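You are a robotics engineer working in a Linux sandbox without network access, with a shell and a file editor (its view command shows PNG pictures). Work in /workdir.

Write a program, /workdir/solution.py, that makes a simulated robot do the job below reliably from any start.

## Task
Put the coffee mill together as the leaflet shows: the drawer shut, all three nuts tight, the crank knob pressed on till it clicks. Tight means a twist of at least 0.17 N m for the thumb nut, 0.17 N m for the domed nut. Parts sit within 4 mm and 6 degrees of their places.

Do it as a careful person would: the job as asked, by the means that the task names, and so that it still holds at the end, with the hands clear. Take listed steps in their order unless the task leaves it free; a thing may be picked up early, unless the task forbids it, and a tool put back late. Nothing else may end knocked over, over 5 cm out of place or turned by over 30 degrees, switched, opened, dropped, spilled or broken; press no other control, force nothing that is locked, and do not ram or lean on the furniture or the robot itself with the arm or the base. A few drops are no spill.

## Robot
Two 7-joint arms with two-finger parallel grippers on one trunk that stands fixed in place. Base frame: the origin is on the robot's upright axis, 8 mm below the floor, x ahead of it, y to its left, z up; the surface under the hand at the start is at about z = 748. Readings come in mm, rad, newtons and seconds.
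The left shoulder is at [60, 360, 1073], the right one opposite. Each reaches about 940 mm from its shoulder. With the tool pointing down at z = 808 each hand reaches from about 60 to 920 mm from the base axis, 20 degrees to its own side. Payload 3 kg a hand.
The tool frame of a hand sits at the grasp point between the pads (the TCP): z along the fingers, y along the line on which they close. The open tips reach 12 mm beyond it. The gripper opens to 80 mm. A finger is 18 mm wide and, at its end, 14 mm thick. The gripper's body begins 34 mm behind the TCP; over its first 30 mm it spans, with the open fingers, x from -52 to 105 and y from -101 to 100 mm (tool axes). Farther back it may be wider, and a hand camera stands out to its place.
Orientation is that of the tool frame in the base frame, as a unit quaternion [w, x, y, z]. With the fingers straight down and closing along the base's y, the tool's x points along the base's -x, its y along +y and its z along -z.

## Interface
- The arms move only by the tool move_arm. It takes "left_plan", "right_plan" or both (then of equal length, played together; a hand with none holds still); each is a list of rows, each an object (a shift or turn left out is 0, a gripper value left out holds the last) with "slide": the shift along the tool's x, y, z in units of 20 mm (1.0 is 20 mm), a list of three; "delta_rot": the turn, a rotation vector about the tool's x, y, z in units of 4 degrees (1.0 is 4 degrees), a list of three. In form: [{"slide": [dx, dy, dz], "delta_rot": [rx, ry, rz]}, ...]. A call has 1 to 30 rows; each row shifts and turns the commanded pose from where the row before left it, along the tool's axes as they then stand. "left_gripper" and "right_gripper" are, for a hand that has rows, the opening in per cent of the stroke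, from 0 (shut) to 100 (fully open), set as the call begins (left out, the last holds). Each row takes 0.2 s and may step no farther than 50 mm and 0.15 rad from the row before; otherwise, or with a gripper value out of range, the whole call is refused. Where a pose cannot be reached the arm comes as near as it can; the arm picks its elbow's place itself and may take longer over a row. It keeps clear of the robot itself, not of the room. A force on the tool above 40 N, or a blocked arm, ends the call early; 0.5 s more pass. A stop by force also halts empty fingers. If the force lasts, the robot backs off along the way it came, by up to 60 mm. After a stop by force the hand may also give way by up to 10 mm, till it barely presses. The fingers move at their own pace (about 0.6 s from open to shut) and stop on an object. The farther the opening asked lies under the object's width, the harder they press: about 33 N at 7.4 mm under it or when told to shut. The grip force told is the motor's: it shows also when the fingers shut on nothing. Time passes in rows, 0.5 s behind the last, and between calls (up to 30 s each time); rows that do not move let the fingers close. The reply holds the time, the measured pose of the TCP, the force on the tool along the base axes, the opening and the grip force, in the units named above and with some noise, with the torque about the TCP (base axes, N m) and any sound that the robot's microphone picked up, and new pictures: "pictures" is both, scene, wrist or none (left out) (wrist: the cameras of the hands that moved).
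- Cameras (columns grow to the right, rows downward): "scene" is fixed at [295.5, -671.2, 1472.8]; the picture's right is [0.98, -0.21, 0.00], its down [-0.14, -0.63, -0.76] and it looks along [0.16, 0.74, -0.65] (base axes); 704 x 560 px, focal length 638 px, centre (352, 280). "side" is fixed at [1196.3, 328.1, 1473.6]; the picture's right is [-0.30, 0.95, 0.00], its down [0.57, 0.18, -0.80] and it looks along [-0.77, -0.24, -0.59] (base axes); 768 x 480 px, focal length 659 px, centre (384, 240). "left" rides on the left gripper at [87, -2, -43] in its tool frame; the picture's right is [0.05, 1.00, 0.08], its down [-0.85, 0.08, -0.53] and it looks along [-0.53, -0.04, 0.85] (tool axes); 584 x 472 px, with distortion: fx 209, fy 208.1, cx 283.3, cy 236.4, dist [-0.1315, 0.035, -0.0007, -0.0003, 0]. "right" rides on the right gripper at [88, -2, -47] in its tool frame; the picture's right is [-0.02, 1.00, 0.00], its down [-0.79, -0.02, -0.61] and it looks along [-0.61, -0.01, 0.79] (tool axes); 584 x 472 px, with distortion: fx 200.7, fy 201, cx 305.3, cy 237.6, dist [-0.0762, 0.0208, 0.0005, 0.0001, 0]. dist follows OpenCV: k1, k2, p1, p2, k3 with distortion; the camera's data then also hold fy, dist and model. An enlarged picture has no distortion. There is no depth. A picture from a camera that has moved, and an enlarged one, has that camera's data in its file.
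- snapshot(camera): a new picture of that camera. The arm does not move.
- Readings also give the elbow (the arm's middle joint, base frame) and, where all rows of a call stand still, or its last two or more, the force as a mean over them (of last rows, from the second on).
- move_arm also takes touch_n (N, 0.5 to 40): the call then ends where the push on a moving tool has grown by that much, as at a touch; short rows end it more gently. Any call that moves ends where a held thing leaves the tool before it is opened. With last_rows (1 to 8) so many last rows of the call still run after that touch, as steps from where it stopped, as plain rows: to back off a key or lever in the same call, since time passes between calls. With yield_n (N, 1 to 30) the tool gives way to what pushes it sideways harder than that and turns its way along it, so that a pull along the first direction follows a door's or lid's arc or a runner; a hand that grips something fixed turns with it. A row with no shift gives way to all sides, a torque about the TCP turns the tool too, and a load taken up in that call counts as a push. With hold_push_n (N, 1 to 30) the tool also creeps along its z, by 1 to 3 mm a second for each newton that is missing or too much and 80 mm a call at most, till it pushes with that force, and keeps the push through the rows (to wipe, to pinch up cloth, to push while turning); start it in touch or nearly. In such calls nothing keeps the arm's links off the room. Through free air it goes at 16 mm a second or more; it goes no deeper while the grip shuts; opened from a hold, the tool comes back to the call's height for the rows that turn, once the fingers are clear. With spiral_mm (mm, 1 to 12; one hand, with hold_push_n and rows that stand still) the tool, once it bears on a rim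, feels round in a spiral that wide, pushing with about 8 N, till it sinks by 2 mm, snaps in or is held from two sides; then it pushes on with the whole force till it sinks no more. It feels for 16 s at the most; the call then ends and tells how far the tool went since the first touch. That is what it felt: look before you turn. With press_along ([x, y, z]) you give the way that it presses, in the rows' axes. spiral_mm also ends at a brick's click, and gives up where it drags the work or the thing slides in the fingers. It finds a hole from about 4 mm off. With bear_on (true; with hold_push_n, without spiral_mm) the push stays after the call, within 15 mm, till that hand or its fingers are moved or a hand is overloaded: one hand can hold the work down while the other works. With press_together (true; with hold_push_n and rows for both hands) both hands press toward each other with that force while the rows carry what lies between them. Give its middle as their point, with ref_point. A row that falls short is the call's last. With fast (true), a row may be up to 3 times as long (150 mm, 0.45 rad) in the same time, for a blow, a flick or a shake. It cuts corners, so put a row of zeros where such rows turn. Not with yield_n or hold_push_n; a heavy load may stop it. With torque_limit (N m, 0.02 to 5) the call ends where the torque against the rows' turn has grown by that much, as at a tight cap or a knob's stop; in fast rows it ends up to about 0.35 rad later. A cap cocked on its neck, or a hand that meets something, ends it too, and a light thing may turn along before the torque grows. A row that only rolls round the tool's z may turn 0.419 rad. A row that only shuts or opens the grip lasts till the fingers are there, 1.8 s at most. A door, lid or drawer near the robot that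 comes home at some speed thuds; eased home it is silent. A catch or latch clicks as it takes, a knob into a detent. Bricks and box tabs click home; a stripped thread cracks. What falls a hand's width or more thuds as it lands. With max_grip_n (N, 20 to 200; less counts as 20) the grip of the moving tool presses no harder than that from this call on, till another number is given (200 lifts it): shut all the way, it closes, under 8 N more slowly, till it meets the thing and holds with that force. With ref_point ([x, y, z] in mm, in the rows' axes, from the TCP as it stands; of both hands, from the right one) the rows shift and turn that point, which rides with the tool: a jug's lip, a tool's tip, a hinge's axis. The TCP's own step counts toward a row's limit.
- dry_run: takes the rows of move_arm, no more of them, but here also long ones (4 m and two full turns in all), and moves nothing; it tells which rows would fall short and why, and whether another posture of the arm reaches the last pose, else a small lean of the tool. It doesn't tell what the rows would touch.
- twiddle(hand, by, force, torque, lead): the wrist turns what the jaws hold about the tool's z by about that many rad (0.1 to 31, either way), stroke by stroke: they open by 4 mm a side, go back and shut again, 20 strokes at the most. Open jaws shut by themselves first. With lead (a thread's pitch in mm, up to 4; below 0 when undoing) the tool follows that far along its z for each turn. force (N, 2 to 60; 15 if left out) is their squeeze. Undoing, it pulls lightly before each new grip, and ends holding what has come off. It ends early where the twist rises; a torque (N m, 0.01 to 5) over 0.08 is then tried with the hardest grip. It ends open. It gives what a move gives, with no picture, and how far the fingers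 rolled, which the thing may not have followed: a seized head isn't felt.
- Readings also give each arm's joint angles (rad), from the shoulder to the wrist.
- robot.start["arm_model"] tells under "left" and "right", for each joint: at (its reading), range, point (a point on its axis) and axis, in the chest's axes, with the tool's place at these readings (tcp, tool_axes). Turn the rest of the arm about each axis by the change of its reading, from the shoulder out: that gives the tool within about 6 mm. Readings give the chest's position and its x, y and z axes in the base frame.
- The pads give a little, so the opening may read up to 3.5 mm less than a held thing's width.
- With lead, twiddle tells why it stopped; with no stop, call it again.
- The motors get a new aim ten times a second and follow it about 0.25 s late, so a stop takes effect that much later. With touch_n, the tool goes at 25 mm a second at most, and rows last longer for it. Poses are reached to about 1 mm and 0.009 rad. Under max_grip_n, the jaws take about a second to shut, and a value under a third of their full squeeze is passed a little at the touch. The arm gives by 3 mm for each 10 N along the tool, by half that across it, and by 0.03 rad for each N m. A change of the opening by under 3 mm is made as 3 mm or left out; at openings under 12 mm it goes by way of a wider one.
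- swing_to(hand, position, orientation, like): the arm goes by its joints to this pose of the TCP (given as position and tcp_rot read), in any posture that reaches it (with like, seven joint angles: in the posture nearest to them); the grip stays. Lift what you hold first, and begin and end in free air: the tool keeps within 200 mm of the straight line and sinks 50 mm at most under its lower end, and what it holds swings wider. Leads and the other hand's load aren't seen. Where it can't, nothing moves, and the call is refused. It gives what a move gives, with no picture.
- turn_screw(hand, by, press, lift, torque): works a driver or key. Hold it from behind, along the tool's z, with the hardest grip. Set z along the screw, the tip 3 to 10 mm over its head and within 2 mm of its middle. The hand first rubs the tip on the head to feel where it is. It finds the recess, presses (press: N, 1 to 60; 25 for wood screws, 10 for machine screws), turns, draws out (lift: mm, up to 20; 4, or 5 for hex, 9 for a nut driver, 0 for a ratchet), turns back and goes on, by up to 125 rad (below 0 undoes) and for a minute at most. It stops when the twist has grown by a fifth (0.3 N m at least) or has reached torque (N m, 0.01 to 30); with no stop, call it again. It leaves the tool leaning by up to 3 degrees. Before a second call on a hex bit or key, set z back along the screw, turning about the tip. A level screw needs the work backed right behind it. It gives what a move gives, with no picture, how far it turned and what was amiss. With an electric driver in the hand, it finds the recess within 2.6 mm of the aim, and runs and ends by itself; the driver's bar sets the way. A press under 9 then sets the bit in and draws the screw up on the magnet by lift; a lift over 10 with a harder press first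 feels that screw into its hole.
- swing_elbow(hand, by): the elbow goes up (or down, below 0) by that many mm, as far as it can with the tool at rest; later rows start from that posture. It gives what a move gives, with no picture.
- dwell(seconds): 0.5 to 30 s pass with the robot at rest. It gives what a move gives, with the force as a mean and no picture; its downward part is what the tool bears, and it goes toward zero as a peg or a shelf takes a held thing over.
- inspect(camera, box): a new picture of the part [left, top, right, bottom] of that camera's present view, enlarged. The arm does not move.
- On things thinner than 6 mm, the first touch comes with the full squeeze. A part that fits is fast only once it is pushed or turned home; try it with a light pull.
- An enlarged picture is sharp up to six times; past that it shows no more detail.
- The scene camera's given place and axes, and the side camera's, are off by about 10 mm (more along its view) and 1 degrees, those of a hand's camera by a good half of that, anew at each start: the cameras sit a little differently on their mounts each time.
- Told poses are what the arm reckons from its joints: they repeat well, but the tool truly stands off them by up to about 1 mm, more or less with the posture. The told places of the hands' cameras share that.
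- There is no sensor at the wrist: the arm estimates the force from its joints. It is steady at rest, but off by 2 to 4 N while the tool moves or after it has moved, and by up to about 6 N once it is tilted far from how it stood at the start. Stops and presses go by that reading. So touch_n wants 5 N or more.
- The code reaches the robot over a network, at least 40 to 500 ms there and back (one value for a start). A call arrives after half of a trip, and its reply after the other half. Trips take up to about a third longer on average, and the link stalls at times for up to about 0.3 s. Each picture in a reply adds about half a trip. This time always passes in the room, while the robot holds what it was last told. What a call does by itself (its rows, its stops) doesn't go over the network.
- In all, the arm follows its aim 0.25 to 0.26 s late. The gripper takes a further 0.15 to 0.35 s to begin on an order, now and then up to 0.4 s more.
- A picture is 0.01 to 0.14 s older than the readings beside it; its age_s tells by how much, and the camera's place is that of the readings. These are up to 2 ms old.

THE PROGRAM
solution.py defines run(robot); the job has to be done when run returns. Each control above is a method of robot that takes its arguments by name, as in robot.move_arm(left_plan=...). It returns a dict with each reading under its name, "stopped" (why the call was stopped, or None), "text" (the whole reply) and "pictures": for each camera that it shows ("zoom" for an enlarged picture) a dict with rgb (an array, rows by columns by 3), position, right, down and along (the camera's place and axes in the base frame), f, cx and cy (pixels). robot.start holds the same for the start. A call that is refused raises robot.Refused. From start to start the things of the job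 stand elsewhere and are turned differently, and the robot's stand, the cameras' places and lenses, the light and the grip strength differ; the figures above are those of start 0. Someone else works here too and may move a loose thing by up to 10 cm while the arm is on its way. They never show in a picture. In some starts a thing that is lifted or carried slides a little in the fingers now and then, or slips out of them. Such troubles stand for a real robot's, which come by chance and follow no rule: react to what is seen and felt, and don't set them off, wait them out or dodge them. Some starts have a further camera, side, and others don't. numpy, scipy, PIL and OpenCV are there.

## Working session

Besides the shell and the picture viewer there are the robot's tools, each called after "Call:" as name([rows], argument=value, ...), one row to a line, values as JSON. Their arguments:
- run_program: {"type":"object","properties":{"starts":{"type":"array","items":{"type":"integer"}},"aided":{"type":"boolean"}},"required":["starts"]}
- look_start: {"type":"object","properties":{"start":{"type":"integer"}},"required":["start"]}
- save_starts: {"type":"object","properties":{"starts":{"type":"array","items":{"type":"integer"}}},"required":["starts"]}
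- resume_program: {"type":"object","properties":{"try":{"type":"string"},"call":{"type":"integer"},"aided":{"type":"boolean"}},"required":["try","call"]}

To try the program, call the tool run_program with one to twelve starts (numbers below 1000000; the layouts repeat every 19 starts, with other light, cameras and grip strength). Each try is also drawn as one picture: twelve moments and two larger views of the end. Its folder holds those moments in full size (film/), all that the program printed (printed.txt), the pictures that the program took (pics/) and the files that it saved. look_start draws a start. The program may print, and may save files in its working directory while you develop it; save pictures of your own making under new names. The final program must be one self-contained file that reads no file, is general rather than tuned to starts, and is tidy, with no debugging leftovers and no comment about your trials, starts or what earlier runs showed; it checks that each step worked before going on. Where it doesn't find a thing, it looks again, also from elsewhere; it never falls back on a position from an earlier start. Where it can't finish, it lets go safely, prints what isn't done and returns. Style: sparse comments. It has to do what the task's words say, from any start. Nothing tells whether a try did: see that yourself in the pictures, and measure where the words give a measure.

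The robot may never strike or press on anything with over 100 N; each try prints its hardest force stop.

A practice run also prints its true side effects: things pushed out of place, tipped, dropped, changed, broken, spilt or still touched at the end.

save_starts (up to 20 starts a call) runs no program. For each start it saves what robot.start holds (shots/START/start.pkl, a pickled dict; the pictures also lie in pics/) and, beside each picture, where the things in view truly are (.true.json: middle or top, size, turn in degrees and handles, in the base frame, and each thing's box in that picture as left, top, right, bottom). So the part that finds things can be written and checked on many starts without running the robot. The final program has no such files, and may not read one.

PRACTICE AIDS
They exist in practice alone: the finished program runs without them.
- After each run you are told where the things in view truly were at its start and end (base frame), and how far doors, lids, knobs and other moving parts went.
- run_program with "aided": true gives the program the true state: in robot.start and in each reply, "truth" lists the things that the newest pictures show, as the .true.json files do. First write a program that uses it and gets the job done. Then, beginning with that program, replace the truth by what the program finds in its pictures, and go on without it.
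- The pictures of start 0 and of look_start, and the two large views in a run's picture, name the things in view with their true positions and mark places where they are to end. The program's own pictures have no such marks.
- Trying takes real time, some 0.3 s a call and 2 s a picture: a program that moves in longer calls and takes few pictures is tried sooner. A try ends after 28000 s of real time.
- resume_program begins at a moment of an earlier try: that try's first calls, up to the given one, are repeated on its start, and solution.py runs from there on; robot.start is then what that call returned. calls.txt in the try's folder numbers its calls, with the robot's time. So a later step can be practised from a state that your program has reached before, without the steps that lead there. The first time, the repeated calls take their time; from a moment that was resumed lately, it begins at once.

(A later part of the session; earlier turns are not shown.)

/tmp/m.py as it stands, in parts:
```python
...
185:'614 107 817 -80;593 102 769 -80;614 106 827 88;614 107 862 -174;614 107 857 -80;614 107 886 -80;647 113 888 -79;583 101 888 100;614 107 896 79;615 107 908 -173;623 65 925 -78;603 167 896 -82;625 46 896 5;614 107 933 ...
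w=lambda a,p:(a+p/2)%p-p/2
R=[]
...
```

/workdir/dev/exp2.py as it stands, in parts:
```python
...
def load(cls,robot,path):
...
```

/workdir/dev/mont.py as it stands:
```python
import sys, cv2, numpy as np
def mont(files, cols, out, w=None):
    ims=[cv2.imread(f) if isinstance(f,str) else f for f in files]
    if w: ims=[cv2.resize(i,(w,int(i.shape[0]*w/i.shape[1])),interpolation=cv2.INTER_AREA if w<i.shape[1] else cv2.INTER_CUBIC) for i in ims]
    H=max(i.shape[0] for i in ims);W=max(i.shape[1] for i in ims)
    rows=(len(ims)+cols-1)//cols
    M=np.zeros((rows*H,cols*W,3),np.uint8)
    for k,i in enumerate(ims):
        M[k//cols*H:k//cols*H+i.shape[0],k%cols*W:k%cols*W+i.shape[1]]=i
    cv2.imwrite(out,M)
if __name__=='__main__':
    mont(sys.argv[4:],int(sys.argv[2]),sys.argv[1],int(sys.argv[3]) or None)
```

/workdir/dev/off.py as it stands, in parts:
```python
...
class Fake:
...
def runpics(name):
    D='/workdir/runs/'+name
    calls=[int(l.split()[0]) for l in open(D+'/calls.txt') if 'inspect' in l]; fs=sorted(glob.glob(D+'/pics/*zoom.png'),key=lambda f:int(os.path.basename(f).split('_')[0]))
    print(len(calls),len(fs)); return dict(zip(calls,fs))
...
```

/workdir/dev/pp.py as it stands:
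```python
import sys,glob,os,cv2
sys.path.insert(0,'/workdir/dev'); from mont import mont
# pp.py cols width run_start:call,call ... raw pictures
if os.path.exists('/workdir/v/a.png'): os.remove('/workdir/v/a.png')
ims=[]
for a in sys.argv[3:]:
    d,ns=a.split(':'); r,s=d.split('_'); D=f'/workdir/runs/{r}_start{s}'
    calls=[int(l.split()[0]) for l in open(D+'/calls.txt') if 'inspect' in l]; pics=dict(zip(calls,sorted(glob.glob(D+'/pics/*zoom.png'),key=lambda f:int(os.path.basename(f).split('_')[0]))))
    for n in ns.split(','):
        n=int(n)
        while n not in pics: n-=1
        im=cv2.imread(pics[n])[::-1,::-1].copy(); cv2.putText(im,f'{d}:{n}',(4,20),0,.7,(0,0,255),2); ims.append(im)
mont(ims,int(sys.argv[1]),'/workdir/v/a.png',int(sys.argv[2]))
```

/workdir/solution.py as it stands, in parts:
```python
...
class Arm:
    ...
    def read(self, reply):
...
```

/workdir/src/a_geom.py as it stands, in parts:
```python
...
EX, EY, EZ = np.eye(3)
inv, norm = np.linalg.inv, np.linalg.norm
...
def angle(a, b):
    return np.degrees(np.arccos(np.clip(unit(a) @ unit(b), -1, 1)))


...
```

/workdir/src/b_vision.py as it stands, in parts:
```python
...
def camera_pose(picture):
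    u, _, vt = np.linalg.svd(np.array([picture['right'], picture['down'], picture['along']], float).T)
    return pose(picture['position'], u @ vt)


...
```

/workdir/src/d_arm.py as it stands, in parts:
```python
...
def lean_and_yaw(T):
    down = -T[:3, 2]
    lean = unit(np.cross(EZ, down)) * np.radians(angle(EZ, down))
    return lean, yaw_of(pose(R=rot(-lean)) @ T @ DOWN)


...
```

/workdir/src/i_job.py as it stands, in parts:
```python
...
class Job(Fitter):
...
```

Call:
run_program(starts=[198,199,200,201,202,203,204,205,206,207,208,211])

```text
start 198: the program ran to its end; ended at 2239 s after 1151 calls; force stops 0; side effects: none; picture: runs/084_start198/film.png
truly, at the start (base frame, mm): mill case middle [712.0, 65.0, 814.0], turned 97.0 degrees; grounds drawer middle [416.0, 50.0, 756.0], turned 7.0 degrees; burr ring middle [609.0, 284.0, 748.0], turned 140.0 degrees; burr spindle middle [388.0, 272.0, 803.0], turned 132.0 degrees; bean hopper middle [497.0, 243.0, 756.0], turned 43.0 degrees; bridge bar middle [728.0, -148.0, 750.0], turned -73.0 degrees; half lid middle [705.0, -371.0, 744.0], turned -11.0 degrees; half lid middle [892.0, -157.0, 744.0], turned -33.0 degrees; spacer sleeve middle [597.0, -222.0, 739.0], turned 23.0 degrees; setting ring middle [834.0, -345.0, 736.0], turned -91.0 degrees; crank arm middle [562.0, -394.0, 745.0], turned -155.0 degrees; thumb nut middle [590.0, -138.0, 739.0], turned 133.0 degrees; thumb nut middle [631.0, -42.0, 739.0], turned 71.0 degrees; domed nut middle [500.0, -347.0, 742.0], turned -131.0 degrees; crank knob middle [474.0, -195.0, 746.0], turned 175.0 degrees; parts rest middle [723.0, -161.0, 739.0], turned -69.0 degrees
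truly, at the end (base frame, mm): mill case middle [634.0, 46.0, 814.0], turned -39.0 degrees; grounds drawer middle [620.0, 29.0, 767.0], turned -39.0 degrees; burr ring middle [634.0, 46.0, 824.0], turned 95.0 degrees; burr spindle middle [634.0, 46.0, 858.0], turned 47.0 degrees; bean hopper middle [634.0, 47.0, 852.0], turned -2.0 degrees; bridge bar middle [635.0, 46.0, 881.0], turned -39.0 degrees; half lid middle [653.0, 71.0, 883.0], turned -39.0 degrees; half lid middle [614.0, 21.0, 883.0], turned 142.0 degrees; spacer sleeve middle [634.0, 46.0, 891.0], turned 58.0 degrees; setting ring middle [635.0, 46.0, 903.0], turned -41.0 degrees; crank arm middle [667.0, 20.0, 919.0], turned -38.0 degrees; thumb nut middle [587.0, 84.0, 891.0], turned -38.0 degrees; thumb nut middle [681.0, 9.0, 891.0], turned -119.0 degrees; domed nut middle [635.0, 46.0, 927.0], turned -144.0 degrees; crank knob middle [703.0, -7.0, 934.0], turned -112.0 degrees
the drawer is not where it was; trying again
the knob did not go in; trying again
the knob did not go in; trying again
The mill is put together.

start 199: the program ran to its end; ended at 1757 s after 1026 calls; force stops 0; side effects: none; picture: runs/084_start199/film.png
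truly, at the start (base frame, mm): 
truly, at the end (base frame, mm): mill case middle [640.0, -17.0, 833.0], turned -137.0 degrees; grounds drawer middle [625.0, -1.0, 785.0], turned -137.0 degrees; burr ring middle [640.0, -17.0, 842.0], turned -11.0 degrees; burr spindle middle [640.0, -17.0, 876.0], turned 129.0 degrees; bean hopper middle [640.0, -17.0, 871.0], turned -73.0 degrees; bridge bar middle [640.0, -17.0, 900.0], turned 43.0 degrees; half lid middle [662.0, -41.0, 901.0], turned -137.0 degrees; half lid middle [618.0, 7.0, 901.0], turned 43.0 degrees; spacer sleeve middle [640.0, -17.0, 910.0], turned 88.0 degrees; setting ring middle [640.0, -17.0, 922.0], turned -139.0 degrees; crank arm middle [609.0, -46.0, 938.0], turned -137.0 degrees; thumb nut middle [684.0, 24.0, 910.0], turned -125.0 degrees; thumb nut middle [595.0, -58.0, 910.0], turned -25.0 degrees; domed nut middle [640.0, -17.0, 946.0], turned -152.0 degrees; crank knob middle [577.0, -77.0, 954.0], turned -111.0 degrees
the left arm stopped: the held thing left the tool; trying again
the left arm stopped: the held thing left the tool; trying again
The mill is put together.

start 200: the program ran to its end; ended at 1814 s after 1149 calls; force stops 0; side effects: none; picture: runs/084_start200/film.png
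truly, at the start (base frame, mm): 
truly, at the end (base frame, mm): mill case middle [611.0, 308.0, 818.0], turned -96.0 degrees; grounds drawer middle [590.0, 311.0, 773.0], turned -96.0 degrees; burr ring middle [611.0, 308.0, 828.0], turned -57.0 degrees; burr spindle middle [611.0, 308.0, 860.0], turned -101.0 degrees; bean hopper middle [610.0, 308.0, 855.0], turned -138.0 degrees; bridge bar middle [611.0, 308.0, 882.0], turned -96.0 degrees; half lid middle [641.0, 305.0, 884.0], turned -96.0 degrees; half lid middle [580.0, 310.0, 884.0], turned 84.0 degrees; spacer sleeve middle [611.0, 307.0, 892.0], turned 167.0 degrees; setting ring middle [611.0, 307.0, 904.0], turned 82.0 degrees; crank arm middle [607.0, 267.0, 919.0], turned -95.0 degrees; thumb nut middle [605.0, 250.0, 892.0], turned 51.0 degrees; thumb nut middle [617.0, 365.0, 892.0], turned -117.0 degrees; domed nut middle [611.0, 307.0, 927.0], turned -166.0 degrees; crank knob middle [604.0, 224.0, 934.0], turned 129.0 degrees
the left arm stopped: the held thing left the tool; trying again
the lid did not go in; trying again
the lid did not go in; trying again
the crank is not where it was; trying again
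The mill is put together.

start 201: the program ran to its end; ended at 1465 s after 894 calls; force stops 0; side effects: none; picture: runs/084_start201/film.png
truly, at the start (base frame, mm): mill case middle [608.0, 129.0, 822.0], turned -65.0 degrees; grounds drawer middle [617.0, 444.0, 762.0], turned -167.0 degrees; burr ring middle [779.0, 169.0, 755.0], turned 173.0 degrees; burr spindle middle [803.0, 331.0, 811.0], turned -14.0 degrees; bean hopper middle [580.0, 277.0, 762.0], turned 74.0 degrees; bridge bar middle [664.0, -121.0, 755.0], turned 63.0 degrees; half lid middle [451.0, -315.0, 750.0], turned 177.0 degrees; half lid middle [730.0, -341.0, 750.0], turned -19.0 degrees; spacer sleeve middle [553.0, -106.0, 745.0], turned -16.0 degrees; setting ring middle [772.0, -113.0, 742.0], turned -87.0 degrees; crank arm middle [780.0, 12.0, 751.0], turned -4.0 degrees; thumb nut middle [750.0, 72.0, 745.0], turned 150.0 degrees; thumb nut middle [525.0, -47.0, 745.0], turned 87.0 degrees; domed nut middle [526.0, -206.0, 747.0], turned -96.0 degrees; crank knob middle [471.0, -77.0, 752.0], turned -126.0 degrees; parts rest middle [660.0, -114.0, 744.0], turned -91.0 degrees
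truly, at the end (base frame, mm): mill case middle [608.0, 129.0, 822.0], turned -65.0 degrees; grounds drawer middle [588.0, 120.0, 774.0], turned -65.0 degrees; burr ring middle [608.0, 129.0, 832.0], turned -174.0 degrees; burr spindle middle [608.0, 129.0, 867.0], turned -69.0 degrees; bean hopper middle [608.0, 129.0, 862.0], turned 53.0 degrees; bridge bar middle [608.0, 129.0, 891.0], turned 115.0 degrees; half lid middle [637.0, 143.0, 893.0], turned -65.0 degrees; half lid middle [579.0, 116.0, 893.0], turned 115.0 degrees; spacer sleeve middle [608.0, 129.0, 902.0], turned -60.0 degrees; setting ring middle [608.0, 129.0, 913.0], turned -67.0 degrees; crank arm middle [627.0, 91.0, 930.0], turned -63.0 degrees; thumb nut middle [582.0, 185.0, 901.0], turned 55.0 degrees; thumb nut middle [634.0, 73.0, 901.0], turned 116.0 degrees; domed nut middle [608.0, 129.0, 938.0], turned 124.0 degrees; crank knob middle [648.0, 49.0, 946.0], turned -110.0 degrees
The mill is put together.

start 202: the program ran to its end; ended at 1727 s after 1000 calls; force stops 0; side effects: none; picture: runs/084_start202/film.png
truly, at the start (base frame, mm): mill case middle [550.0, 185.0, 831.0], turned -87.0 degrees; grounds drawer middle [543.0, 532.0, 773.0], turned -9.0 degrees; burr ring middle [514.0, 414.0, 766.0], turned -89.0 degrees; burr spindle middle [682.0, 266.0, 820.0], turned -83.0 degrees; bean hopper middle [374.0, 242.0, 773.0], turned -25.0 degrees; bridge bar middle [620.0, -31.0, 767.0], turned -116.0 degrees; half lid middle [317.0, -182.0, 762.0], turned 162.0 degrees; half lid middle [462.0, -164.0, 762.0], turned -114.0 degrees; spacer sleeve middle [657.0, 95.0, 756.0], turned -15.0 degrees; setting ring middle [724.0, -166.0, 753.0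], turned 10.0 degrees; crank arm middle [623.0, -166.0, 762.0], turned -55.0 degrees; thumb nut middle [374.0, -31.0, 756.0], turned 74.0 degrees; thumb nut middle [441.0, 94.0, 756.0], turned 145.0 degrees; domed nut middle [318.0, 77.0, 759.0], turned 68.0 degrees; crank knob middle [431.0, -3.0, 764.0], turned -79.0 degrees; parts rest middle [609.0, -23.0, 756.0], turned -98.0 degrees
truly, at the end (base frame, mm): mill case middle [550.0, 186.0, 831.0], turned -87.0 degrees; grounds drawer middle [528.0, 184.0, 785.0], turned -87.0 degrees; burr ring middle [550.0, 186.0, 841.0], turned -101.0 degrees; burr spindle middle [550.0, 187.0, 874.0], turned -92.0 degrees; bean hopper middle [550.0, 186.0, 869.0], turned -50.0 degrees; bridge bar middle [550.0, 186.0, 897.0], turned -86.0 degrees; half lid middle [519.0, 183.0, 899.0], turned 93.0 degrees; half lid middle [581.0, 187.0, 899.0], turned -86.0 degrees; spacer sleeve middle [550.0, 186.0, 908.0], turned -99.0 degrees; setting ring middle [550.0, 186.0, 919.0], turned 0.0 degrees; crank arm middle [553.0, 145.0, 935.0], turned -86.0 degrees; thumb nut middle [553.0, 127.0, 908.0], turned -56.0 degrees; thumb nut middle [546.0, 246.0, 908.0], turned 45.0 degrees; domed nut middle [550.0, 186.0, 943.0], turned 121.0 degrees; crank knob middle [556.0, 100.0, 951.0], turned -128.0 degrees; spindle holder middle [596.0, 384.0, 761.0], turned 78.0 degrees
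The mill is put together.

start 203: the program ran to its end; ended at 2130 s after 1077 calls; force stops 0; side effects: none; picture: runs/084_start203/film.png
truly, at the start (base frame, mm): 
truly, at the end (base frame, mm): mill case middle [711.0, 392.0, 823.0], turned -178.0 degrees; grounds drawer middle [709.0, 413.0, 777.0], turned -178.0 degrees; burr ring middle [711.0, 392.0, 832.0], turned 30.0 degrees; burr spindle middle [710.0, 392.0, 865.0], turned 176.0 degrees; bean hopper middle [711.0, 392.0, 860.0], turned 21.0 degrees; bridge bar middle [710.0, 392.0, 888.0], turned 2.0 degrees; half lid middle [712.0, 360.0, 890.0], turned -178.0 degrees; half lid middle [710.0, 423.0, 890.0], turned 2.0 degrees; spacer sleeve middle [710.0, 392.0, 898.0], turned -104.0 degrees; setting ring middle [710.0, 392.0, 909.0], turned 180.0 degrees; crank arm middle [669.0, 390.0, 925.0], turned -178.0 degrees; thumb nut middle [769.0, 394.0, 898.0], turned -22.0 degrees; thumb nut middle [652.0, 389.0, 898.0], turned -91.0 degrees; domed nut middle [710.0, 392.0, 933.0], turned 143.0 degrees; crank knob middle [625.0, 388.0, 940.0], turned 110.0 degrees
the left arm stopped: the held thing left the tool; trying again
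The mill is put together.

start 204: the program ran to its end; ended at 2062 s after 1042 calls; force stops 1, the hardest at 40 N; side effects: none; picture: runs/084_start204/film.png
truly, at the start (base frame, mm): mill case middle [628.0, 105.0, 817.0], turned 39.0 degrees; grounds drawer middle [555.0, 347.0, 757.0], turned -12.0 degrees; burr ring middle [696.0, 363.0, 750.0], turned 96.0 degrees; burr spindle middle [380.0, 267.0, 806.0], turned -179.0 degrees; bean hopper middle [457.0, 124.0, 757.0], turned -93.0 degrees; bridge bar middle [682.0, -81.0, 750.0], turned -89.0 degrees; half lid middle [539.0, -244.0, 745.0], turned 164.0 degrees; half lid middle [877.0, -125.0, 745.0], turned -41.0 degrees; spacer sleeve middle [803.0, -31.0, 740.0], turned 61.0 degrees; setting ring middle [455.0, -18.0, 737.0], turned -144.0 degrees; crank arm middle [520.0, -103.0, 746.0], turned 102.0 degrees; thumb nut middle [442.0, -122.0, 740.0], turned 23.0 degrees; thumb nut middle [726.0, -237.0, 740.0], turned 69.0 degrees; domed nut middle [643.0, -333.0, 743.0], turned 55.0 degrees; crank knob middle [777.0, -336.0, 747.0], turned 62.0 degrees; spindle holder middle [679.0, 278.0, 745.0], turned -84.0 degrees
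truly, at the end (base frame, mm): mill case middle [612.0, 106.0, 817.0], turned -80.0 degrees; grounds drawer middle [590.0, 103.0, 769.0], turned -80.0 degrees; burr ring middle [612.0, 106.0, 827.0], turned 87.0 degrees; burr spindle middle [612.0, 106.0, 862.0], turned -174.0 degrees; bean hopper middle [612.0, 107.0, 857.0], turned -95.0 degrees; bridge bar middle [612.0, 106.0, 886.0], turned -80.0 degrees; half lid middle [644.0, 112.0, 888.0], turned -80.0 degrees; half lid middle [579.0, 101.0, 888.0], turned 101.0 degrees; spacer sleeve middle [612.0, 106.0, 896.0], turned 76.0 degrees; setting ring middle [612.0, 106.0, 908.0], turned -171.0 degrees; crank arm middle [621.0, 64.0, 925.0], turned -78.0 degrees; thumb nut middle [623.0, 45.0, 896.0], turned 180.0 degrees; thumb nut middle [601.0, 166.0, 896.0], turned -1.0 degrees; domed nut middle [612.0, 106.0, 933.0], turned 163.0 degrees; crank knob middle [631.0, 19.0, 941.0], turned -137.0 degrees
the left arm stopped: the held thing left the tool; trying again
the crank is not where it was; trying again
the right arm stopped: the force on the tool passed its limit at 40 N; trying again
The mill is put together.

start 205: the program ran to its end; ended at 1736 s after 1081 calls; force stops 0; side effects: none; picture: runs/084_start205/film.png
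truly, at the start (base frame, mm): mill case middle [535.0, 180.0, 818.0], turned -66.0 degrees; grounds drawer middle [426.0, 335.0, 761.0], turned 79.0 degrees; burr ring middle [663.0, 472.0, 755.0], turned 140.0 degrees; burr spindle middle [665.0, 365.0, 807.0], turned 16.0 degrees; bean hopper middle [462.0, 466.0, 762.0], turned 102.0 degrees; bridge bar middle [637.0, 38.0, 756.0], turned -78.0 degrees; half lid middle [595.0, -167.0, 750.0], turned -124.0 degrees; half lid middle [448.0, -97.0, 750.0], turned 137.0 degrees; spacer sleeve middle [659.0, 210.0, 745.0], turned -33.0 degrees; setting ring middle [391.0, 86.0, 742.0], turned 130.0 degrees; crank arm middle [736.0, -155.0, 751.0], turned -61.0 degrees; thumb nut middle [444.0, 117.0, 745.0], turned -115.0 degrees; thumb nut middle [481.0, 35.0, 745.0], turned -107.0 degrees; domed nut middle [707.0, -189.0, 748.0], turned 127.0 degrees; crank knob middle [348.0, -8.0, 752.0], turned -47.0 degrees; spindle holder middle [543.0, 389.0, 750.0], turned -46.0 degrees
truly, at the end (base frame, mm): mill case middle [536.0, 221.0, 818.0], turned -80.0 degrees; grounds drawer middle [516.0, 217.0, 773.0], turned -80.0 degrees; burr ring middle [536.0, 221.0, 827.0], turned 115.0 degrees; burr spindle middle [536.0, 222.0, 859.0], turned 5.0 degrees; bean hopper middle [535.0, 221.0, 854.0], turned 57.0 degrees; bridge bar middle [536.0, 221.0, 881.0], turned -80.0 degrees; half lid middle [507.0, 217.0, 883.0], turned 100.0 degrees; half lid middle [566.0, 226.0, 883.0], turned -79.0 degrees; spacer sleeve middle [536.0, 221.0, 891.0], turned 72.0 degrees; setting ring middle [536.0, 221.0, 902.0], turned -172.0 degrees; crank arm middle [544.0, 182.0, 918.0], turned -78.0 degrees; thumb nut middle [546.0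, 165.0, 891.0], turned 6.0 degrees; thumb nut middle [526.0, 278.0, 891.0], turned -24.0 degrees; domed nut middle [536.0, 221.0, 926.0], turned 101.0 degrees; crank knob middle [553.0, 140.0, 933.0], turned -95.0 degrees; spindle holder middle [543.0, 389.0, 750.0], turned -46.0 degrees
the left arm stopped: the held thing left the tool; trying again
the crank is not where it was; trying again
The mill is put together.

start 206: the program ran to its end; ended at 2012 s after 1120 calls; force stops 0; side effects: none; picture: runs/084_start206/film.png
truly, at the start (base frame, mm): mill case middle [620.0, 184.0, 817.0], turned -76.0 degrees; grounds drawer middle [474.0, 303.0, 758.0], turned -95.0 degrees; burr ring middle [684.0, 497.0, 751.0], turned 104.0 degrees; burr spindle middle [495.0, 168.0, 805.0], turned 82.0 degrees; bean hopper middle [549.0, 481.0, 759.0], turned 118.0 degrees; bridge bar middle [672.0, -37.0, 752.0], turned -50.0 degrees; half lid middle [512.0, -148.0, 747.0], turned -166.0 degrees; half lid middle [615.0, -210.0, 747.0], turned -12.0 degrees; spacer sleeve middle [618.0, 299.0, 741.0], turned 168.0 degrees; setting ring middle [788.0, -116.0, 739.0], turned 152.0 degrees; crank arm middle [473.0, 20.0, 747.0], turned 96.0 degrees; thumb nut middle [522.0, 28.0, 741.0], turned -145.0 degrees; thumb nut middle [405.0, 191.0, 741.0], turned 177.0 degrees; domed nut middle [499.0, 79.0, 744.0], turned -121.0 degrees; crank knob middle [659.0, 76.0, 749.0], turned 12.0 degrees; spindle holder middle [618.0, 374.0, 746.0], turned 122.0 degrees
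truly, at the end (base frame, mm): mill case middle [559.0, 186.0, 817.0], turned -105.0 degrees; grounds drawer middle [538.0, 193.0, 770.0], turned -105.0 degrees; burr ring middle [559.0, 186.0, 826.0], turned 74.0 degrees; burr spindle middle [559.0, 186.0, 860.0], turned 70.0 degrees; bean hopper middle [559.0, 186.0, 855.0], turned 55.0 degrees; bridge bar middle [559.0, 187.0, 883.0], turned -105.0 degrees; half lid middle [529.0, 193.0, 885.0], turned 75.0 degrees; half lid middle [590.0, 177.0, 885.0], turned -105.0 degrees; spacer sleeve middle [559.0, 186.0, 893.0], turned -105.0 degrees; setting ring middle [559.0, 186.0, 905.0], turned -107.0 degrees; crank arm middle [549.0, 146.0, 921.0], turned -104.0 degrees; thumb nut middle [543.0, 128.0, 893.0], turned -132.0 degrees; thumb nut middle [574.0, 244.0, 893.0], turned 142.0 degrees; domed nut middle [559.0, 186.0, 929.0], turned 75.0 degrees; crank knob middle [538.0, 102.0, 937.0], turned 96.0 degrees
the drawer is not where it was; trying again
the left arm stopped: the held thing left the tool; trying again
the knob did not go in; trying again
The mill is put together.

start 207: the program ran to its end; ended at 1860 s after 989 calls; force stops 0; side effects: none; picture: runs/084_start207/film.png
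truly, at the start (base frame, mm): mill case middle [483.0, 63.0, 832.0], turned -108.0 degrees; grounds drawer middle [479.0, 256.0, 772.0], turned 148.0 degrees; burr ring middle [595.0, 352.0, 765.0], turned 69.0 degrees; burr spindle middle [768.0, 278.0, 821.0], turned -161.0 degrees; bean hopper middle [457.0, 473.0, 773.0], turned -130.0 degrees; bridge bar middle [597.0, -126.0, 766.0], turned 76.0 degrees; half lid middle [531.0, -330.0, 761.0], turned 162.0 degrees; half lid middle [316.0, -184.0, 761.0], turned -15.0 degrees; spacer sleeve middle [350.0, 165.0, 755.0], turned -166.0 degrees; setting ring middle [397.0, -91.0, 752.0], turned 116.0 degrees; crank arm middle [654.0, 12.0, 761.0], turned -104.0 degrees; thumb nut middle [459.0, -239.0, 755.0], turned 61.0 degrees; thumb nut middle [419.0, -195.0, 755.0], turned -80.0 degrees; domed nut middle [682.0, -153.0, 758.0], turned 21.0 degrees; crank knob middle [356.0, -275.0, 763.0], turned 115.0 degrees; spindle holder middle [644.0, 266.0, 760.0], turned -134.0 degrees
truly, at the end (base frame, mm): mill case middle [485.0, 63.0, 832.0], turned -153.0 degrees; grounds drawer middle [476.0, 83.0, 784.0], turned -153.0 degrees; burr ring middle [485.0, 64.0, 842.0], turned 5.0 degrees; burr spindle middle [485.0, 64.0, 877.0], turned -155.0 degrees; bean hopper middle [484.0, 64.0, 871.0], turned -149.0 degrees; bridge bar middle [486.0, 64.0, 900.0], turned 27.0 degrees; half lid middle [500.0, 36.0, 902.0], turned -153.0 degrees; half lid middle [470.0, 93.0, 902.0], turned 28.0 degrees; spacer sleeve middle [486.0, 64.0, 911.0], turned 176.0 degrees; setting ring middle [485.0, 64.0, 922.0], turned 117.0 degrees; crank arm middle [448.0, 44.0, 939.0], turned -152.0 degrees; thumb nut middle [431.0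, 35.0, 911.0], turned 22.0 degrees; thumb nut middle [540.0, 92.0, 911.0], turned -130.0 degrees; domed nut middle [485.0, 64.0, 947.0], turned -3.0 degrees; crank knob middle [407.0, 23.0, 955.0], turned -51.0 degrees
The mill is put together.

start 208: the program ran to its end; ended at 2040 s after 1110 calls; force stops 0; side effects: none; picture: runs/084_start208/film.png
truly, at the start (base frame, mm): mill case middle [558.0, -43.0, 823.0], turned -99.0 degrees; grounds drawer middle [521.0, 179.0, 767.0], turned -8.0 degrees; burr ring middle [682.0, 195.0, 760.0], turned -99.0 degrees; burr spindle middle [787.0, 26.0, 812.0], turned -91.0 degrees; bean hopper middle [646.0, 347.0, 767.0], turned 69.0 degrees; bridge bar middle [586.0, -280.0, 761.0], turned -129.0 degrees; half lid middle [388.0, -25.0, 755.0], turned 16.0 degrees; half lid middle [472.0, -422.0, 755.0], turned -76.0 degrees; spacer sleeve middle [345.0, -296.0, 750.0], turned 127.0 degrees; setting ring middle [713.0, -62.0, 747.0], turned -38.0 degrees; crank arm middle [697.0, -172.0, 756.0], turned 170.0 degrees; thumb nut middle [348.0, -180.0, 750.0], turned -75.0 degrees; thumb nut middle [401.0, 113.0, 750.0], turned -111.0 degrees; domed nut middle [682.0, -349.0, 753.0], turned -43.0 degrees; crank knob middle [332.0, -130.0, 757.0], turned 171.0 degrees; parts rest middle [566.0, -263.0, 750.0], turned -129.0 degrees
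truly, at the end (base frame, mm): mill case middle [559.0, -43.0, 823.0], turned -99.0 degrees; grounds drawer middle [538.0, -40.0, 778.0], turned -99.0 degrees; burr ring middle [559.0, -42.0, 833.0], turned -108.0 degrees; burr spindle middle [559.0, -42.0, 865.0], turned 168.0 degrees; bean hopper middle [559.0, -42.0, 860.0], turned 25.0 degrees; bridge bar middle [559.0, -42.0, 888.0], turned -99.0 degrees; half lid middle [528.0, -38.0, 890.0], turned 81.0 degrees; half lid middle [590.0, -47.0, 890.0], turned -99.0 degrees; spacer sleeve middle [559.0, -43.0, 898.0], turned -174.0 degrees; setting ring middle [559.0, -42.0, 909.0], turned -9.0 degrees; crank arm middle [554.0, -83.0, 925.0], turned -97.0 degrees; thumb nut middle [550.0, -100.0, 898.0], turned -151.0 degrees; thumb nut middle [568.0, 15.0, 898.0], turned 125.0 degrees; domed nut middle [559.0, -42.0, 932.0], turned 102.0 degrees; crank knob middle [548.0, -126.0, 940.0], turned -88.0 degrees; parts rest middle [566.0, -263.0, 750.0], turned -129.0 degrees
the left arm stopped: the held thing left the tool; trying again
the setting ring is not where it was; trying again
the right arm stopped: the held thing left the tool; trying again
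The mill is put together.

start 211: the program ran to its end; ended at 1616 s after 972 calls; force stops 0; side effects: none; picture: runs/084_start211/film.png
truly, at the start (base frame, mm): mill case middle [587.0, 279.0, 817.0], turned 17.0 degrees; grounds drawer middle [388.0, 633.0, 757.0], turned 137.0 degrees; burr ring middle [619.0, 422.0, 750.0], turned -173.0 degrees; burr spindle middle [583.0, 497.0, 806.0], turned 70.0 degrees; bean hopper middle [303.0, 387.0, 758.0], turned 23.0 degrees; bridge bar middle [615.0, -17.0, 751.0], turned -90.0 degrees; half lid middle [350.0, -90.0, 746.0], turned 45.0 degrees; half lid middle [422.0, 60.0, 746.0], turned -24.0 degrees; spacer sleeve middle [321.0, 90.0, 740.0], turned 125.0 degrees; setting ring middle [373.0, 276.0, 737.0], turned -105.0 degrees; crank arm middle [606.0, -191.0, 746.0], turned -116.0 degrees; thumb nut middle [439.0, 199.0, 740.0], turned -102.0 degrees; thumb nut middle [324.0, -2.0, 740.0], turned -59.0 degrees; domed nut middle [363.0, 184.0, 743.0], turned 23.0 degrees; crank knob middle [617.0, 154.0, 748.0], turned -8.0 degrees; parts rest middle [597.0, -5.0, 740.0], turned -49.0 degrees
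truly, at the end (base frame, mm): mill case middle [588.0, 283.0, 817.0], turned -28.0 degrees; grounds drawer middle [578.0, 263.0, 769.0], turned -28.0 degrees; burr ring middle [588.0, 283.0, 827.0], turned -140.0 degrees; burr spindle middle [588.0, 283.0, 862.0], turned 58.0 degrees; bean hopper middle [589.0, 283.0, 857.0], turned 65.0 degrees; bridge bar middle [588.0, 283.0, 886.0], turned -28.0 degrees; half lid middle [573.0, 254.0, 888.0], turned 152.0 degrees; half lid middle [604.0, 311.0, 888.0], turned -29.0 degrees; spacer sleeve middle [588.0, 283.0, 896.0], turned 104.0 degrees; setting ring middle [588.0, 283.0, 908.0], turned -119.0 degrees; crank arm middle [626.0, 264.0, 925.0], turned -27.0 degrees; thumb nut middle [642.0, 254.0, 896.0], turned -160.0 degrees; thumb nut middle [534.0, 312.0, 896.0], turned -118.0 degrees; domed nut middle [588.0, 283.0, 933.0], turned 157.0 degrees; crank knob middle [668.0, 243.0, 941.0], turned -89.0 degrees; spindle holder middle [506.0, 453.0, 745.0], turned -30.0 degrees
The mill is put together.
```

```bash
cd /workdir && python3 - <<'EOF'
s=open('/workdir/keep/m.py').read()
new='''D={
198:'634 46 814 -39;620 29 767 -39;634 46 824 95;634 46 858 47;634 47 852 -2;635 46 881 -39;653 71 883 -39;614 21 883 142;634 46 891 58;635 46 903 -41;667 20 919 -38;587 84 891 -38;681 9 891 -119;635 46 927 -144;703 -7 934 -112',
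199:'640 -17 833 -137;625 -1 785 -137;640 -17 842 -11;640 -17 876 129;640 -17 871 -73;640 -17 900 43;662 -41 901 -137;618 7 901 43;640 -17 910 88;640 -17 922 -139;609 -46 938 -137;684 24 910 -125;595 -58 910 -25;640 -17 946 -152;577 -77 954 -111',
200:'611 308 818 -96;590 311 773 -96;611 308 828 -57;611 308 860 -101;610 308 855 -138;611 308 882 -96;641 305 884 -96;580 310 884 84;611 307 892 167;611 307 904 82;607 267 919 -95;605 250 892 51;617 365 892 -117;611 307 927 -166;604 224 934 129',
201:'608 129 822 -65;588 120 774 -65;608 129 832 -174;608 129 867 -69;608 129 862 53;608 129 891 115;637 143 893 -65;579 116 893 115;608 129 902 -60;608 129 913 -67;627 91 930 -63;582 185 901 55;634 73 901 116;608 129 938 124;648 49 946 -110',
202:'550 186 831 -87;528 184 785 -87;550 186 841 -101;550 187 874 -92;550 186 869 -50;550 186 897 -86;519 183 899 93;581 187 899 -86;550 186 908 -99;550 186 919 0;553 145 935 -86;553 127 908 -56;546 246 908 45;550 186 943 121;556 100 951 -128',
203:'711 392 823 -178;709 413 777 -178;711 392 832 30;710 392 865 176;711 392 860 21;710 392 888 2;712 360 890 -178;710 423 890 2;710 392 898 -104;710 392 909 180;669 390 925 -178;769 394 898 -22;652 389 898 -91;710 392 933 143;625 388 940 110',
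204:'612 106 817 -80;590 103 769 -80;612 106 827 87;612 106 862 -174;612 107 857 -95;612 106 886 -80;644 112 888 -80;579 101 888 101;612 106 896 76;612 106 908 -171;621 64 925 -78;623 45 896 180;601 166 896 -1;612 106 933 163;631 19 941 -137',
205:'536 221 818 -80;516 217 773 -80;536 221 827 115;536 222 859 5;535 221 854 57;536 221 881 -80;507 217 883 100;566 226 883 -79;536 221 891 72;536 221 902 -172;544 182 918 -78;546 165 891 6;526 278 891 -24;536 221 926 101;553 140 933 -95',
206:'559 186 817 -105;538 193 770 -105;559 186 826 74;559 186 860 70;559 186 855 55;559 187 883 -105;529 193 885 75;590 177 885 -105;559 186 893 -105;559 186 905 -107;549 146 921 -104;543 128 893 -132;574 244 893 142;559 186 929 75;538 102 937 96',
207:'485 63 832 -153;476 83 784 -153;485 64 842 5;485 64 877 -155;484 64 871 -149;486 64 900 27;500 36 902 -153;470 93 902 28;486 64 911 176;485 64 922 117;448 44 939 -152;431 35 911 22;540 92 911 -130;485 64 947 -3;407 23 955 -51',
208:'559 -43 823 -99;538 -40 778 -99;559 -42 833 -108;559 -42 865 168;559 -42 860 25;559 -42 888 -99;528 -38 890 81;590 -47 890 -99;559 -43 898 -174;559 -42 909 -9;554 -83 925 -97;550 -100 898 -151;568 15 898 125;559 -42 932 102;548 -126 940 -88',
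211:'588 283 817 -28;578 263 769 -28;588 283 827 -140;588 283 862 58;589 283 857 65;588 283 886 -28;573 254 888 152;604 311 888 -29;588 283 896 104;588 283 908 -119;626 264 925 -27;642 254 896 -160;534 312 896 -118;588 283 933 157;668 243 941 -89'}
'''
s=s[:s.index('D={')]+new+s[s.index('w=lambda'):]
open('/tmp/m84.py','w').write(s)
EOF
python3 /tmp/m84.py; cat runs/084_start*/printed.txt | sort | uniq -c; grep -l "left the tool" runs/084_start*/printed.txt | wc -l; cmp solution.py keep/final_5.py && cmp solution.py runs/084_start198/solution.py && echo "solution.py is the validated file"; grep -n "force\|stopp" runs/084_start204/calls.txt | head; ls runs/084_start204/film
```

```text
198 1.011 drawer [ -0.2 -21.8 -46.5] knob [ 86.1   2.2 118.7] nut z [ 76.2  76.2 111.8] yaw off: bridge 0.0 lids [0. 1.] crank 1.0 spindle -4.0 setring -2.0
199 1.017 drawer [  0.1 -21.6 -47.2] knob [ 85.5   0.9 119. ] nut z [ 75.7  75.7 111.1] yaw off: bridge 0.0 lids [0. 0.] crank 0.0 spindle -4.0 setring -2.0
200 0.972 drawer [ -0.8 -21.8 -46.3] knob [ 86.7   1.9 119.4] nut z [ 76.2  76.2 112.2] yaw off: bridge 0.0 lids [0. 0.] crank 1.0 spindle -5.0 setring -2.0
201 1.038 drawer [ -0.3 -21.1 -46.3] knob [ 86.2   2.4 119.5] nut z [ 76.1  76.1 111.8] yaw off: bridge 0.0 lids [0. 0.] crank 2.0 spindle -4.0 setring -2.0
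202 1.002 drawer [  0.8 -22.  -45.9] knob [ 86.    1.5 119.8] nut z [ 76.9  76.9 111.8] yaw off: bridge 1.0 lids [0. 1.] crank 1.0 spindle -5.0 setring -3.0
203 0.984 drawer [  1.3 -21.4 -46.7] knob [ 87.5   1.  118.9] nut z [ 76.2  76.2 111.8] yaw off: bridge 0.0 lids [0. 0.] crank 0.0 spindle -6.0 setring -2.0
204 1.033 drawer [ -0.8 -21.5 -46.4] knob [ 86.1   3.5 120. ] nut z [ 76.4  76.4 112.2] yaw off: bridge 0.0 lids [0. 1.] crank 2.0 spindle -4.0 setring -1.0
205 0.964 drawer [  0.5 -21.1 -46.7] knob [ 85.8   2.8 119.3] nut z [ 75.7  75.7 112. ] yaw off: bridge 0.0 lids [0. 1.] crank 2.0 spindle -5.0 setring -2.0
206 1.009 drawer [ -1.3 -21.9 -46.6] knob [ 85.8   1.4 118.9] nut z [ 75.3  75.3 111. ] yaw off: bridge 0.0 lids [0. 0.] crank 1.0 spindle -5.0 setring -2.0
207 1.034 drawer [ -1.  -21.2 -46.4] knob [ 84.8   0.2 119. ] nut z [ 76.4  76.4 111.3] yaw off: bridge 0.0 lids [0. 1.] crank 1.0 spindle -2.0 setring 0.0
208 0.978 drawer [  0.3 -21.7 -46. ] knob [ 85.6   2.2 119.6] nut z [ 76.7  76.7 111.4] yaw off: bridge 0.0 lids [0. 0.] crank 2.0 spindle -3.0 setring 0.0
211 1.03 drawer [  0.5 -21.7 -46.6] knob [ 86.8   2.2 120.4] nut z [ 76.7  76.7 112.6] yaw off: bridge 0.0 lids [ 0. -1.] crank 1.0 spindle -4.0 setring -1.0
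case [0. 0. 0.] 0.0
drawer [ -0.1 -21.6 -46.5] 1.4
ring [0.  0.  9.7] 1.2
spindle [ 0.   0.  43.1] 1.2
hopper [ 0.   0.  37.8] 1.4
bridge [ 0.  0. 66.] 1.4
lid [-0.1 31.1 68. ] 1.6
lid [ 0.1 31.8 68. ] 1.4
sleeve [ 0.   0.  76.3] 1.4
setring [ 0.   0.  87.8] 1.3
crank [ 41.2   0.8 103.9] 1.5
tnut [59.3  0.  76.2] 1.0
tnut [59.7 -0.1 76.2] 1.2
dnut [  0.    0.  111.8] 1.1
knob [ 86.1   2.  119.3] 2.2
     12 The mill is put together.
      3 the crank is not where it was; trying again
      2 the drawer is not where it was; trying again
      3 the knob did not go in; trying again
      8 the left arm stopped: the held thing left the tool; trying again
      2 the lid did not go in; trying again
      1 the right arm stopped: the force on the tool passed its limit at 40 N; trying again
      1 the right arm stopped: the held thing left the tool; trying again
      1 the setting ring is not where it was; trying again
7
solution.py is the validated file
00_0s.png
01_48s.png
02_83s.png
03_221s.png
04_352s.png
05_495s.png
06_758s.png
07_986s.png
08_1213s.png
09_1497s.png
10_1753s.png
11_2062s.png
```

View /workdir/runs/084_start204/film.png

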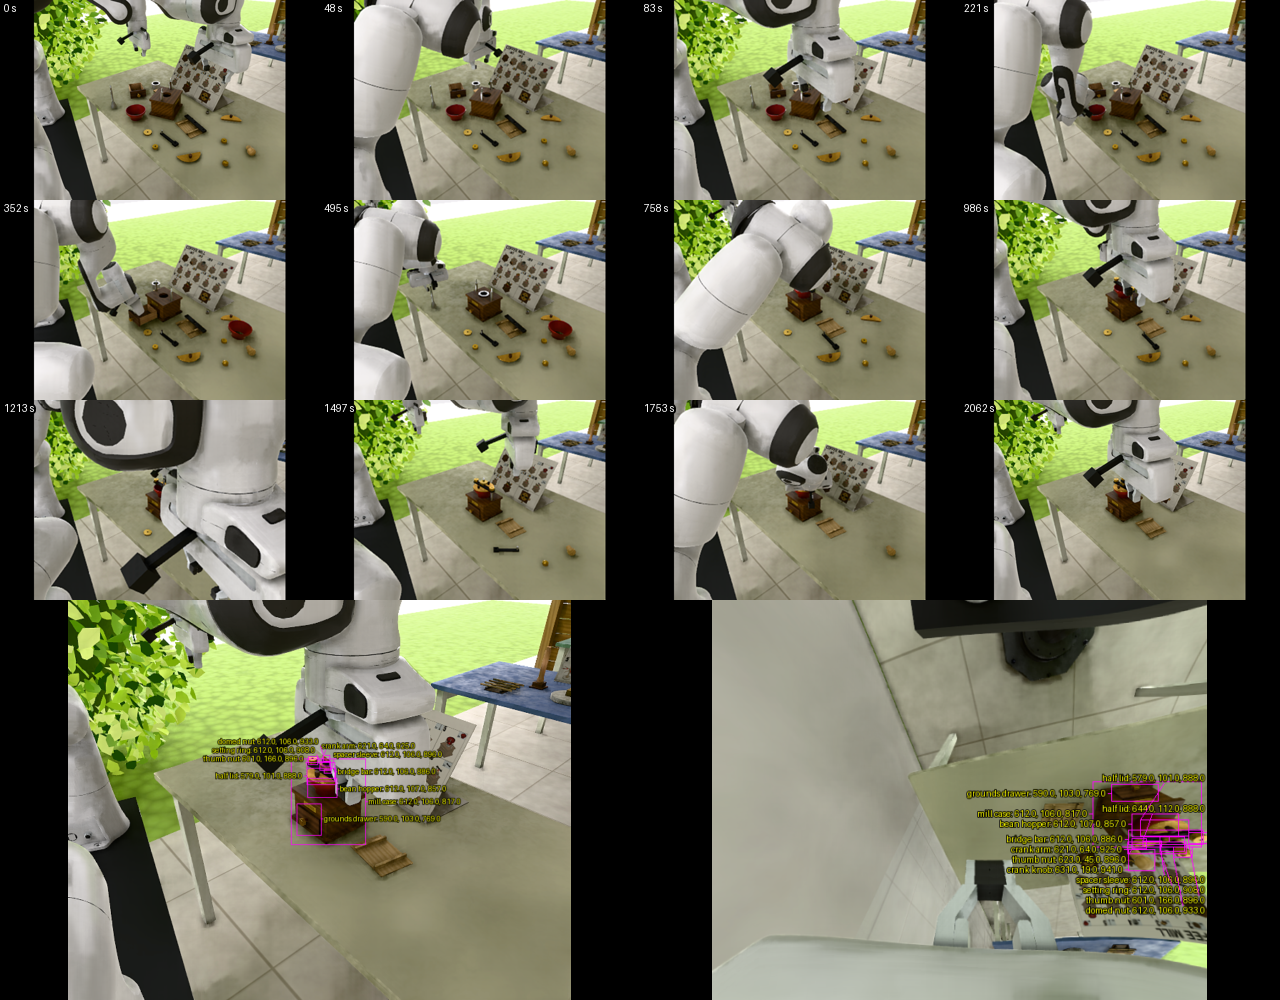

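```bash
cd /workdir && grep -l "passed its limit at" runs/0[67]*/log.txt | while read f; do echo $f; grep -A1 "passed its limit.*trying" $f | cut -c1-170; done; cat > /tmp/p204.py <<'EOF'
exec(open('/workdir/dev/off.py').read())
P=runpics('084_start204'); t={int(l.split()[0]):float(l.split()[1]) for l in open('/workdir/runs/084_start204/calls.txt')}
B=Job(Fake(14)); a=B.arms[1]; last=None
for n,f in P.items():
    if t[n]>1400:
        T=camera_pose(json.load(open(f[:-4]+'.json')))@inv(a.bracket); p=T[:3,3].round()
        if last is None or norm(p-last)>3: print(n,round(t[n]),p.astype(int),round(lean_and_yaw(T)[1]),round(angle(-T[:3,2],EZ)),end=' | ')
        last=p
EOF
python3 /tmp/p204.py; awk '$2>1400' runs/084_start204/calls.txt | grep -v "move_arm\|inspect"
```

```text
runs/060_start130/log.txt
the right arm stopped: the force on the tool passed its limit at 54 N (the readings are from after the stop); trying again
!! TROUBLE t=1361 n=629 mount>put_on>fetch>get_at>shove><genexpr>>push>travel>fly>go 
--
the right arm stopped: the force on the tool passed its limit at 64 N (the readings are from after the stop); trying again
!! TROUBLE t=1403 n=634 mount>put_on>fetch>get_at>shove><genexpr>>push>travel>fly>go 
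--
the right arm stopped: the force on the tool passed its limit at 40 N (the readings are from after the stop); trying again
!! TROUBLE t=1444 n=639 mount>put_on>fetch>get_at>shove><genexpr>>push>travel>fly>go 
--
the right arm stopped: the force on the tool passed its limit at 59 N (the readings are from after the stop); trying again
!! TROUBLE t=1486 n=644 mount>put_on>fetch>get_at>shove><genexpr>>push>travel>fly>go 
--
the right arm stopped: the force on the tool passed its limit at 61 N (the readings are from after the stop); trying again
!! TROUBLE t=1527 n=649 mount>put_on>fetch>get_at>shove><genexpr>>push>travel>fly>go 
runs/061_start138/log.txt
runs/068_start167/log.txt
runs/076_start158/log.txt
runs/076_start162/log.txt
284 284
689 1401 [ 604  105 1009] -50 2 | 692 1404 [605 105 962] -51 2 | 702 1423 [606 105 958] -52 2 | 704 1425 [ 605  106 1013] -52 2 | 709 1439 [ 544 -153  831] 99 6 | 715 1450 [ 533 -117 1088] 72 5 | 722 1458 [ 605 -177  870] 62 5 | 724 1463 [ 613 -214  832] 89 5 | 726 1466 [ 613 -214  772] 89 5 | 734 1483 [ 497 -186  775] -33 5 | 743 1506 [ 508 -181  837] -32 2 | 745 1509 [ 507 -181  777] -31 2 | 752 1525 [ 632  116 1008] -81 2 | 756 1529 [631 116 958] -82 2 | 763 1543 [606 109 962] -81 2 | 765 1546 [ 606  109 1017] -81 2 | 770 1557 [ 646 -352  824] 42 6 | 772 1560 [ 646 -353  765] 42 6 | 778 1569 [ 646 -352  744] 44 6 | 785 1582 [ 634 -350 1087] 5 6 | 792 1588 [ 635 -349  867] 5 5 | 794 1593 [ 655 -347  825] 74 5 | 796 1595 [ 655 -347  765] 74 5 | 802 1605 [ 656 -347  744] 74 5 | 808 1619 [ 629   98 1006] 98 5 | 812 1622 [629  97 957] 98 5 | 820 1634 [629  97 976] 98 5 | 822 1637 [ 629   97 1031] 98 5 | 827 1648 [ 608  112 1036] -111 2 | 830 1651 [607 112 978] -111 2 | 955 1907 [ 608  112 1033] -111 2 | 958 1911 [ 605  107 1044] -71 2 | 961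 1913 [ 605  109 1029] -80 2 | 964 1916 [605 109 970] -80 2 | 971 1931 [ 605  108 1045] -71 2 | 976 1941 [ 780 -363  837] 58 6 | 978 1944 [ 780 -362  777] 59 6 | 983 1953 [ 781 -361  747] 59 5 | 986 1959 [ 707 -324  779] -32 5 | 994 1978 [ 739 -307  846] 148 42 | 996 1981 [ 737 -309  786] 153 42 | 1000 1988 [ 735 -313  754] 154 42 | 1003 1997 [ 639    5 1020] 67 37 | 1007 2000 [639   6 969] 67 39 | 1015 2015 [643   5 977] 67 38 | 1017 2017 [ 643    5 1032] 67 38 | 1020 2022 [ 643    4 1045] 76 5 | 1023 2025 [644   4 985] 76 5 | 1030 2040 [643   5 998] 76 5 | 1032 2042 [ 643    6 1053] 76 5 | 1037 2053 [ 606  110 1045] -71 2 | 741 1500.4 s swing_to
768 1551.7 s swing_to
825 1643.5 s swing_to
833 1658.7 s swing_elbow
952 1904.5 s swing_to
1035 2049.5 s swing_to
```

```bash
cd /workdir && sed -n '768,810p' runs/084_start204/calls.txt | tr '\n' ';'; echo; grep -h -B3 -A4 "passed its limit at" runs/061_start138/log.txt runs/068_start167/log.txt runs/076_start158/log.txt runs/076_start162/log.txt | cut -c1-260; python3 dev/pp.py 4 400 084_204:772,778,792,796
```

```text
768 1551.7 s swing_to;769 1556.4 s move_arm;770 1556.7 s inspect;771 1559.2 s move_arm;772 1559.5 s inspect;773 1561.1 s move_arm;774 1564.3 s move_arm;775 1565.6 s move_arm;776 1566.8 s move_arm;777 1568.5 s move_arm;778 1568.8 s inspect;779 1570.7 s move_arm;780 1571.9 s move_arm;781 1573.1 s move_arm;782 1575.8 s move_arm;783 1578.8 s move_arm;784 1581.3 s move_arm;785 1581.6 s inspect;786 1582.0 s inspect;787 1582.5 s inspect;788 1583.0 s inspect;789 1583.5 s inspect;790 1583.9 s inspect;791 1587.6 s move_arm;792 1587.9 s inspect;793 1592.2 s move_arm;794 1592.6 s inspect;795 1594.9 s move_arm;796 1595.2 s inspect;797 1597.0 s move_arm;798 1600.2 s move_arm;799 1601.5 s move_arm;800 1602.7 s move_arm;801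 1604.4 s move_arm;802 1604.7 s inspect;803 1607.0 s move_arm;804 1608.2 s move_arm;805 1609.9 s move_arm;806 1617.0 s move_arm;807 1618.3 s move_arm;808 1618.7 s inspect;809 1619.2 s inspect;810 1619.8 s inspect;
take spindle left 1.0 lean 0 open 14 t=336 n=177
  see spindle [643.01 381.98 734.58] yaw -37.9 tilt 0.0 0.56 0.0
  see spindle [643.02 382.35 734.58] yaw -38.6 tilt 0.0 0.59 0.0
   > 351.4 left stopped in row 1 (left hand): the force on the tool passed its limit at 40 N (the readings are from after the stop); the commanded pose is now the measured one
  width 6.8 6.7 29.0 z -0.3
  inhand [-0.46  0.36 -0.11] yaw 0.1 tilt 0.7 0.65 6.8 vs grip [-0.77  0.4   0.4 ] yaw -0.1 tilt 0.9
  mill [ 0.13  0.43 -0.11] yaw -0.0 tilt 0.0 0.66
  mill [0.12 0.08 0.07] yaw -0.0 tilt 0.0 0.66
--
take spindle left 1.0 lean 0 open 14 t=408 n=224
  see spindle [664.37 364.96 738.21] yaw -82.7 tilt 0.0 0.56 0.0
  see spindle [664.36 365.15 738.21] yaw -83.6 tilt 0.0 0.57 0.0
   > 420.4 left stopped in row 1 (left hand): the force on the tool passed its limit at 40 N (the readings are from after the stop); the commanded pose is now the measured one
  width 6.1 6.2 29.5 z -0.6
  inhand [-0.45 -0.33 -0.  ] yaw 0.5 tilt 0.1 0.69 6.1 vs grip [ 0.04 -0.52  0.84] yaw -0.8 tilt 0.4
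  mill [-0.2  -0.32  0.04] yaw -0.0 tilt 0.0 0.71
  mill [ 0.09  0.09 -0.16] yaw -0.0 tilt 0.0 0.71
--
take hopper left 9.4 lean 18 open 14 t=812 n=469
  see hopper [479.54 554.77 762.11] yaw -117.6 tilt 63.4 0.7 0.0
  see hopper [479.74 554.75 761.93] yaw -117.8 tilt 63.4 0.66 0.0
   > 835.6 left stopped in row 19 (left hand): the force on the tool passed its limit at 40 N (the readings are from after the stop); the commanded pose is now the measured one
the fingers met something by the hopper; trying again
!! TROUBLE t=836 n=475 fit_part>mount>put_on>fetch>carry>take 
== saved 475 (11, None) t=836 n=475
 find hopper [([481.0, 559.0], 0.73)]
--
take spindle left 1.0 lean 0 open 14 t=516 n=252
  see spindle [689.91 600.06 737.52] yaw -68.5 tilt 0.0 0.6 0.0
  see spindle [690.05 599.96 737.52] yaw -72.0 tilt 0.0 0.61 0.0
   > 533.2 left stopped in row 1 (left hand): the force on the tool passed its limit at 40 N (the readings are from after the stop); the commanded pose is now the measured one
  width 6.2 6.3 42.5 z 0.1
  inhand [-0.39  0.21  0.06] yaw 0.2 tilt 0.2 0.62 6.2 vs grip [0.32 0.35 0.81] yaw -0.1 tilt 0.2
  mill [-0.15  0.37 -0.38] yaw -0.1 tilt 0.0 0.7
  mill [ 0.08 -0.15 -0.08] yaw -0.0 tilt 0.0 0.68
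```

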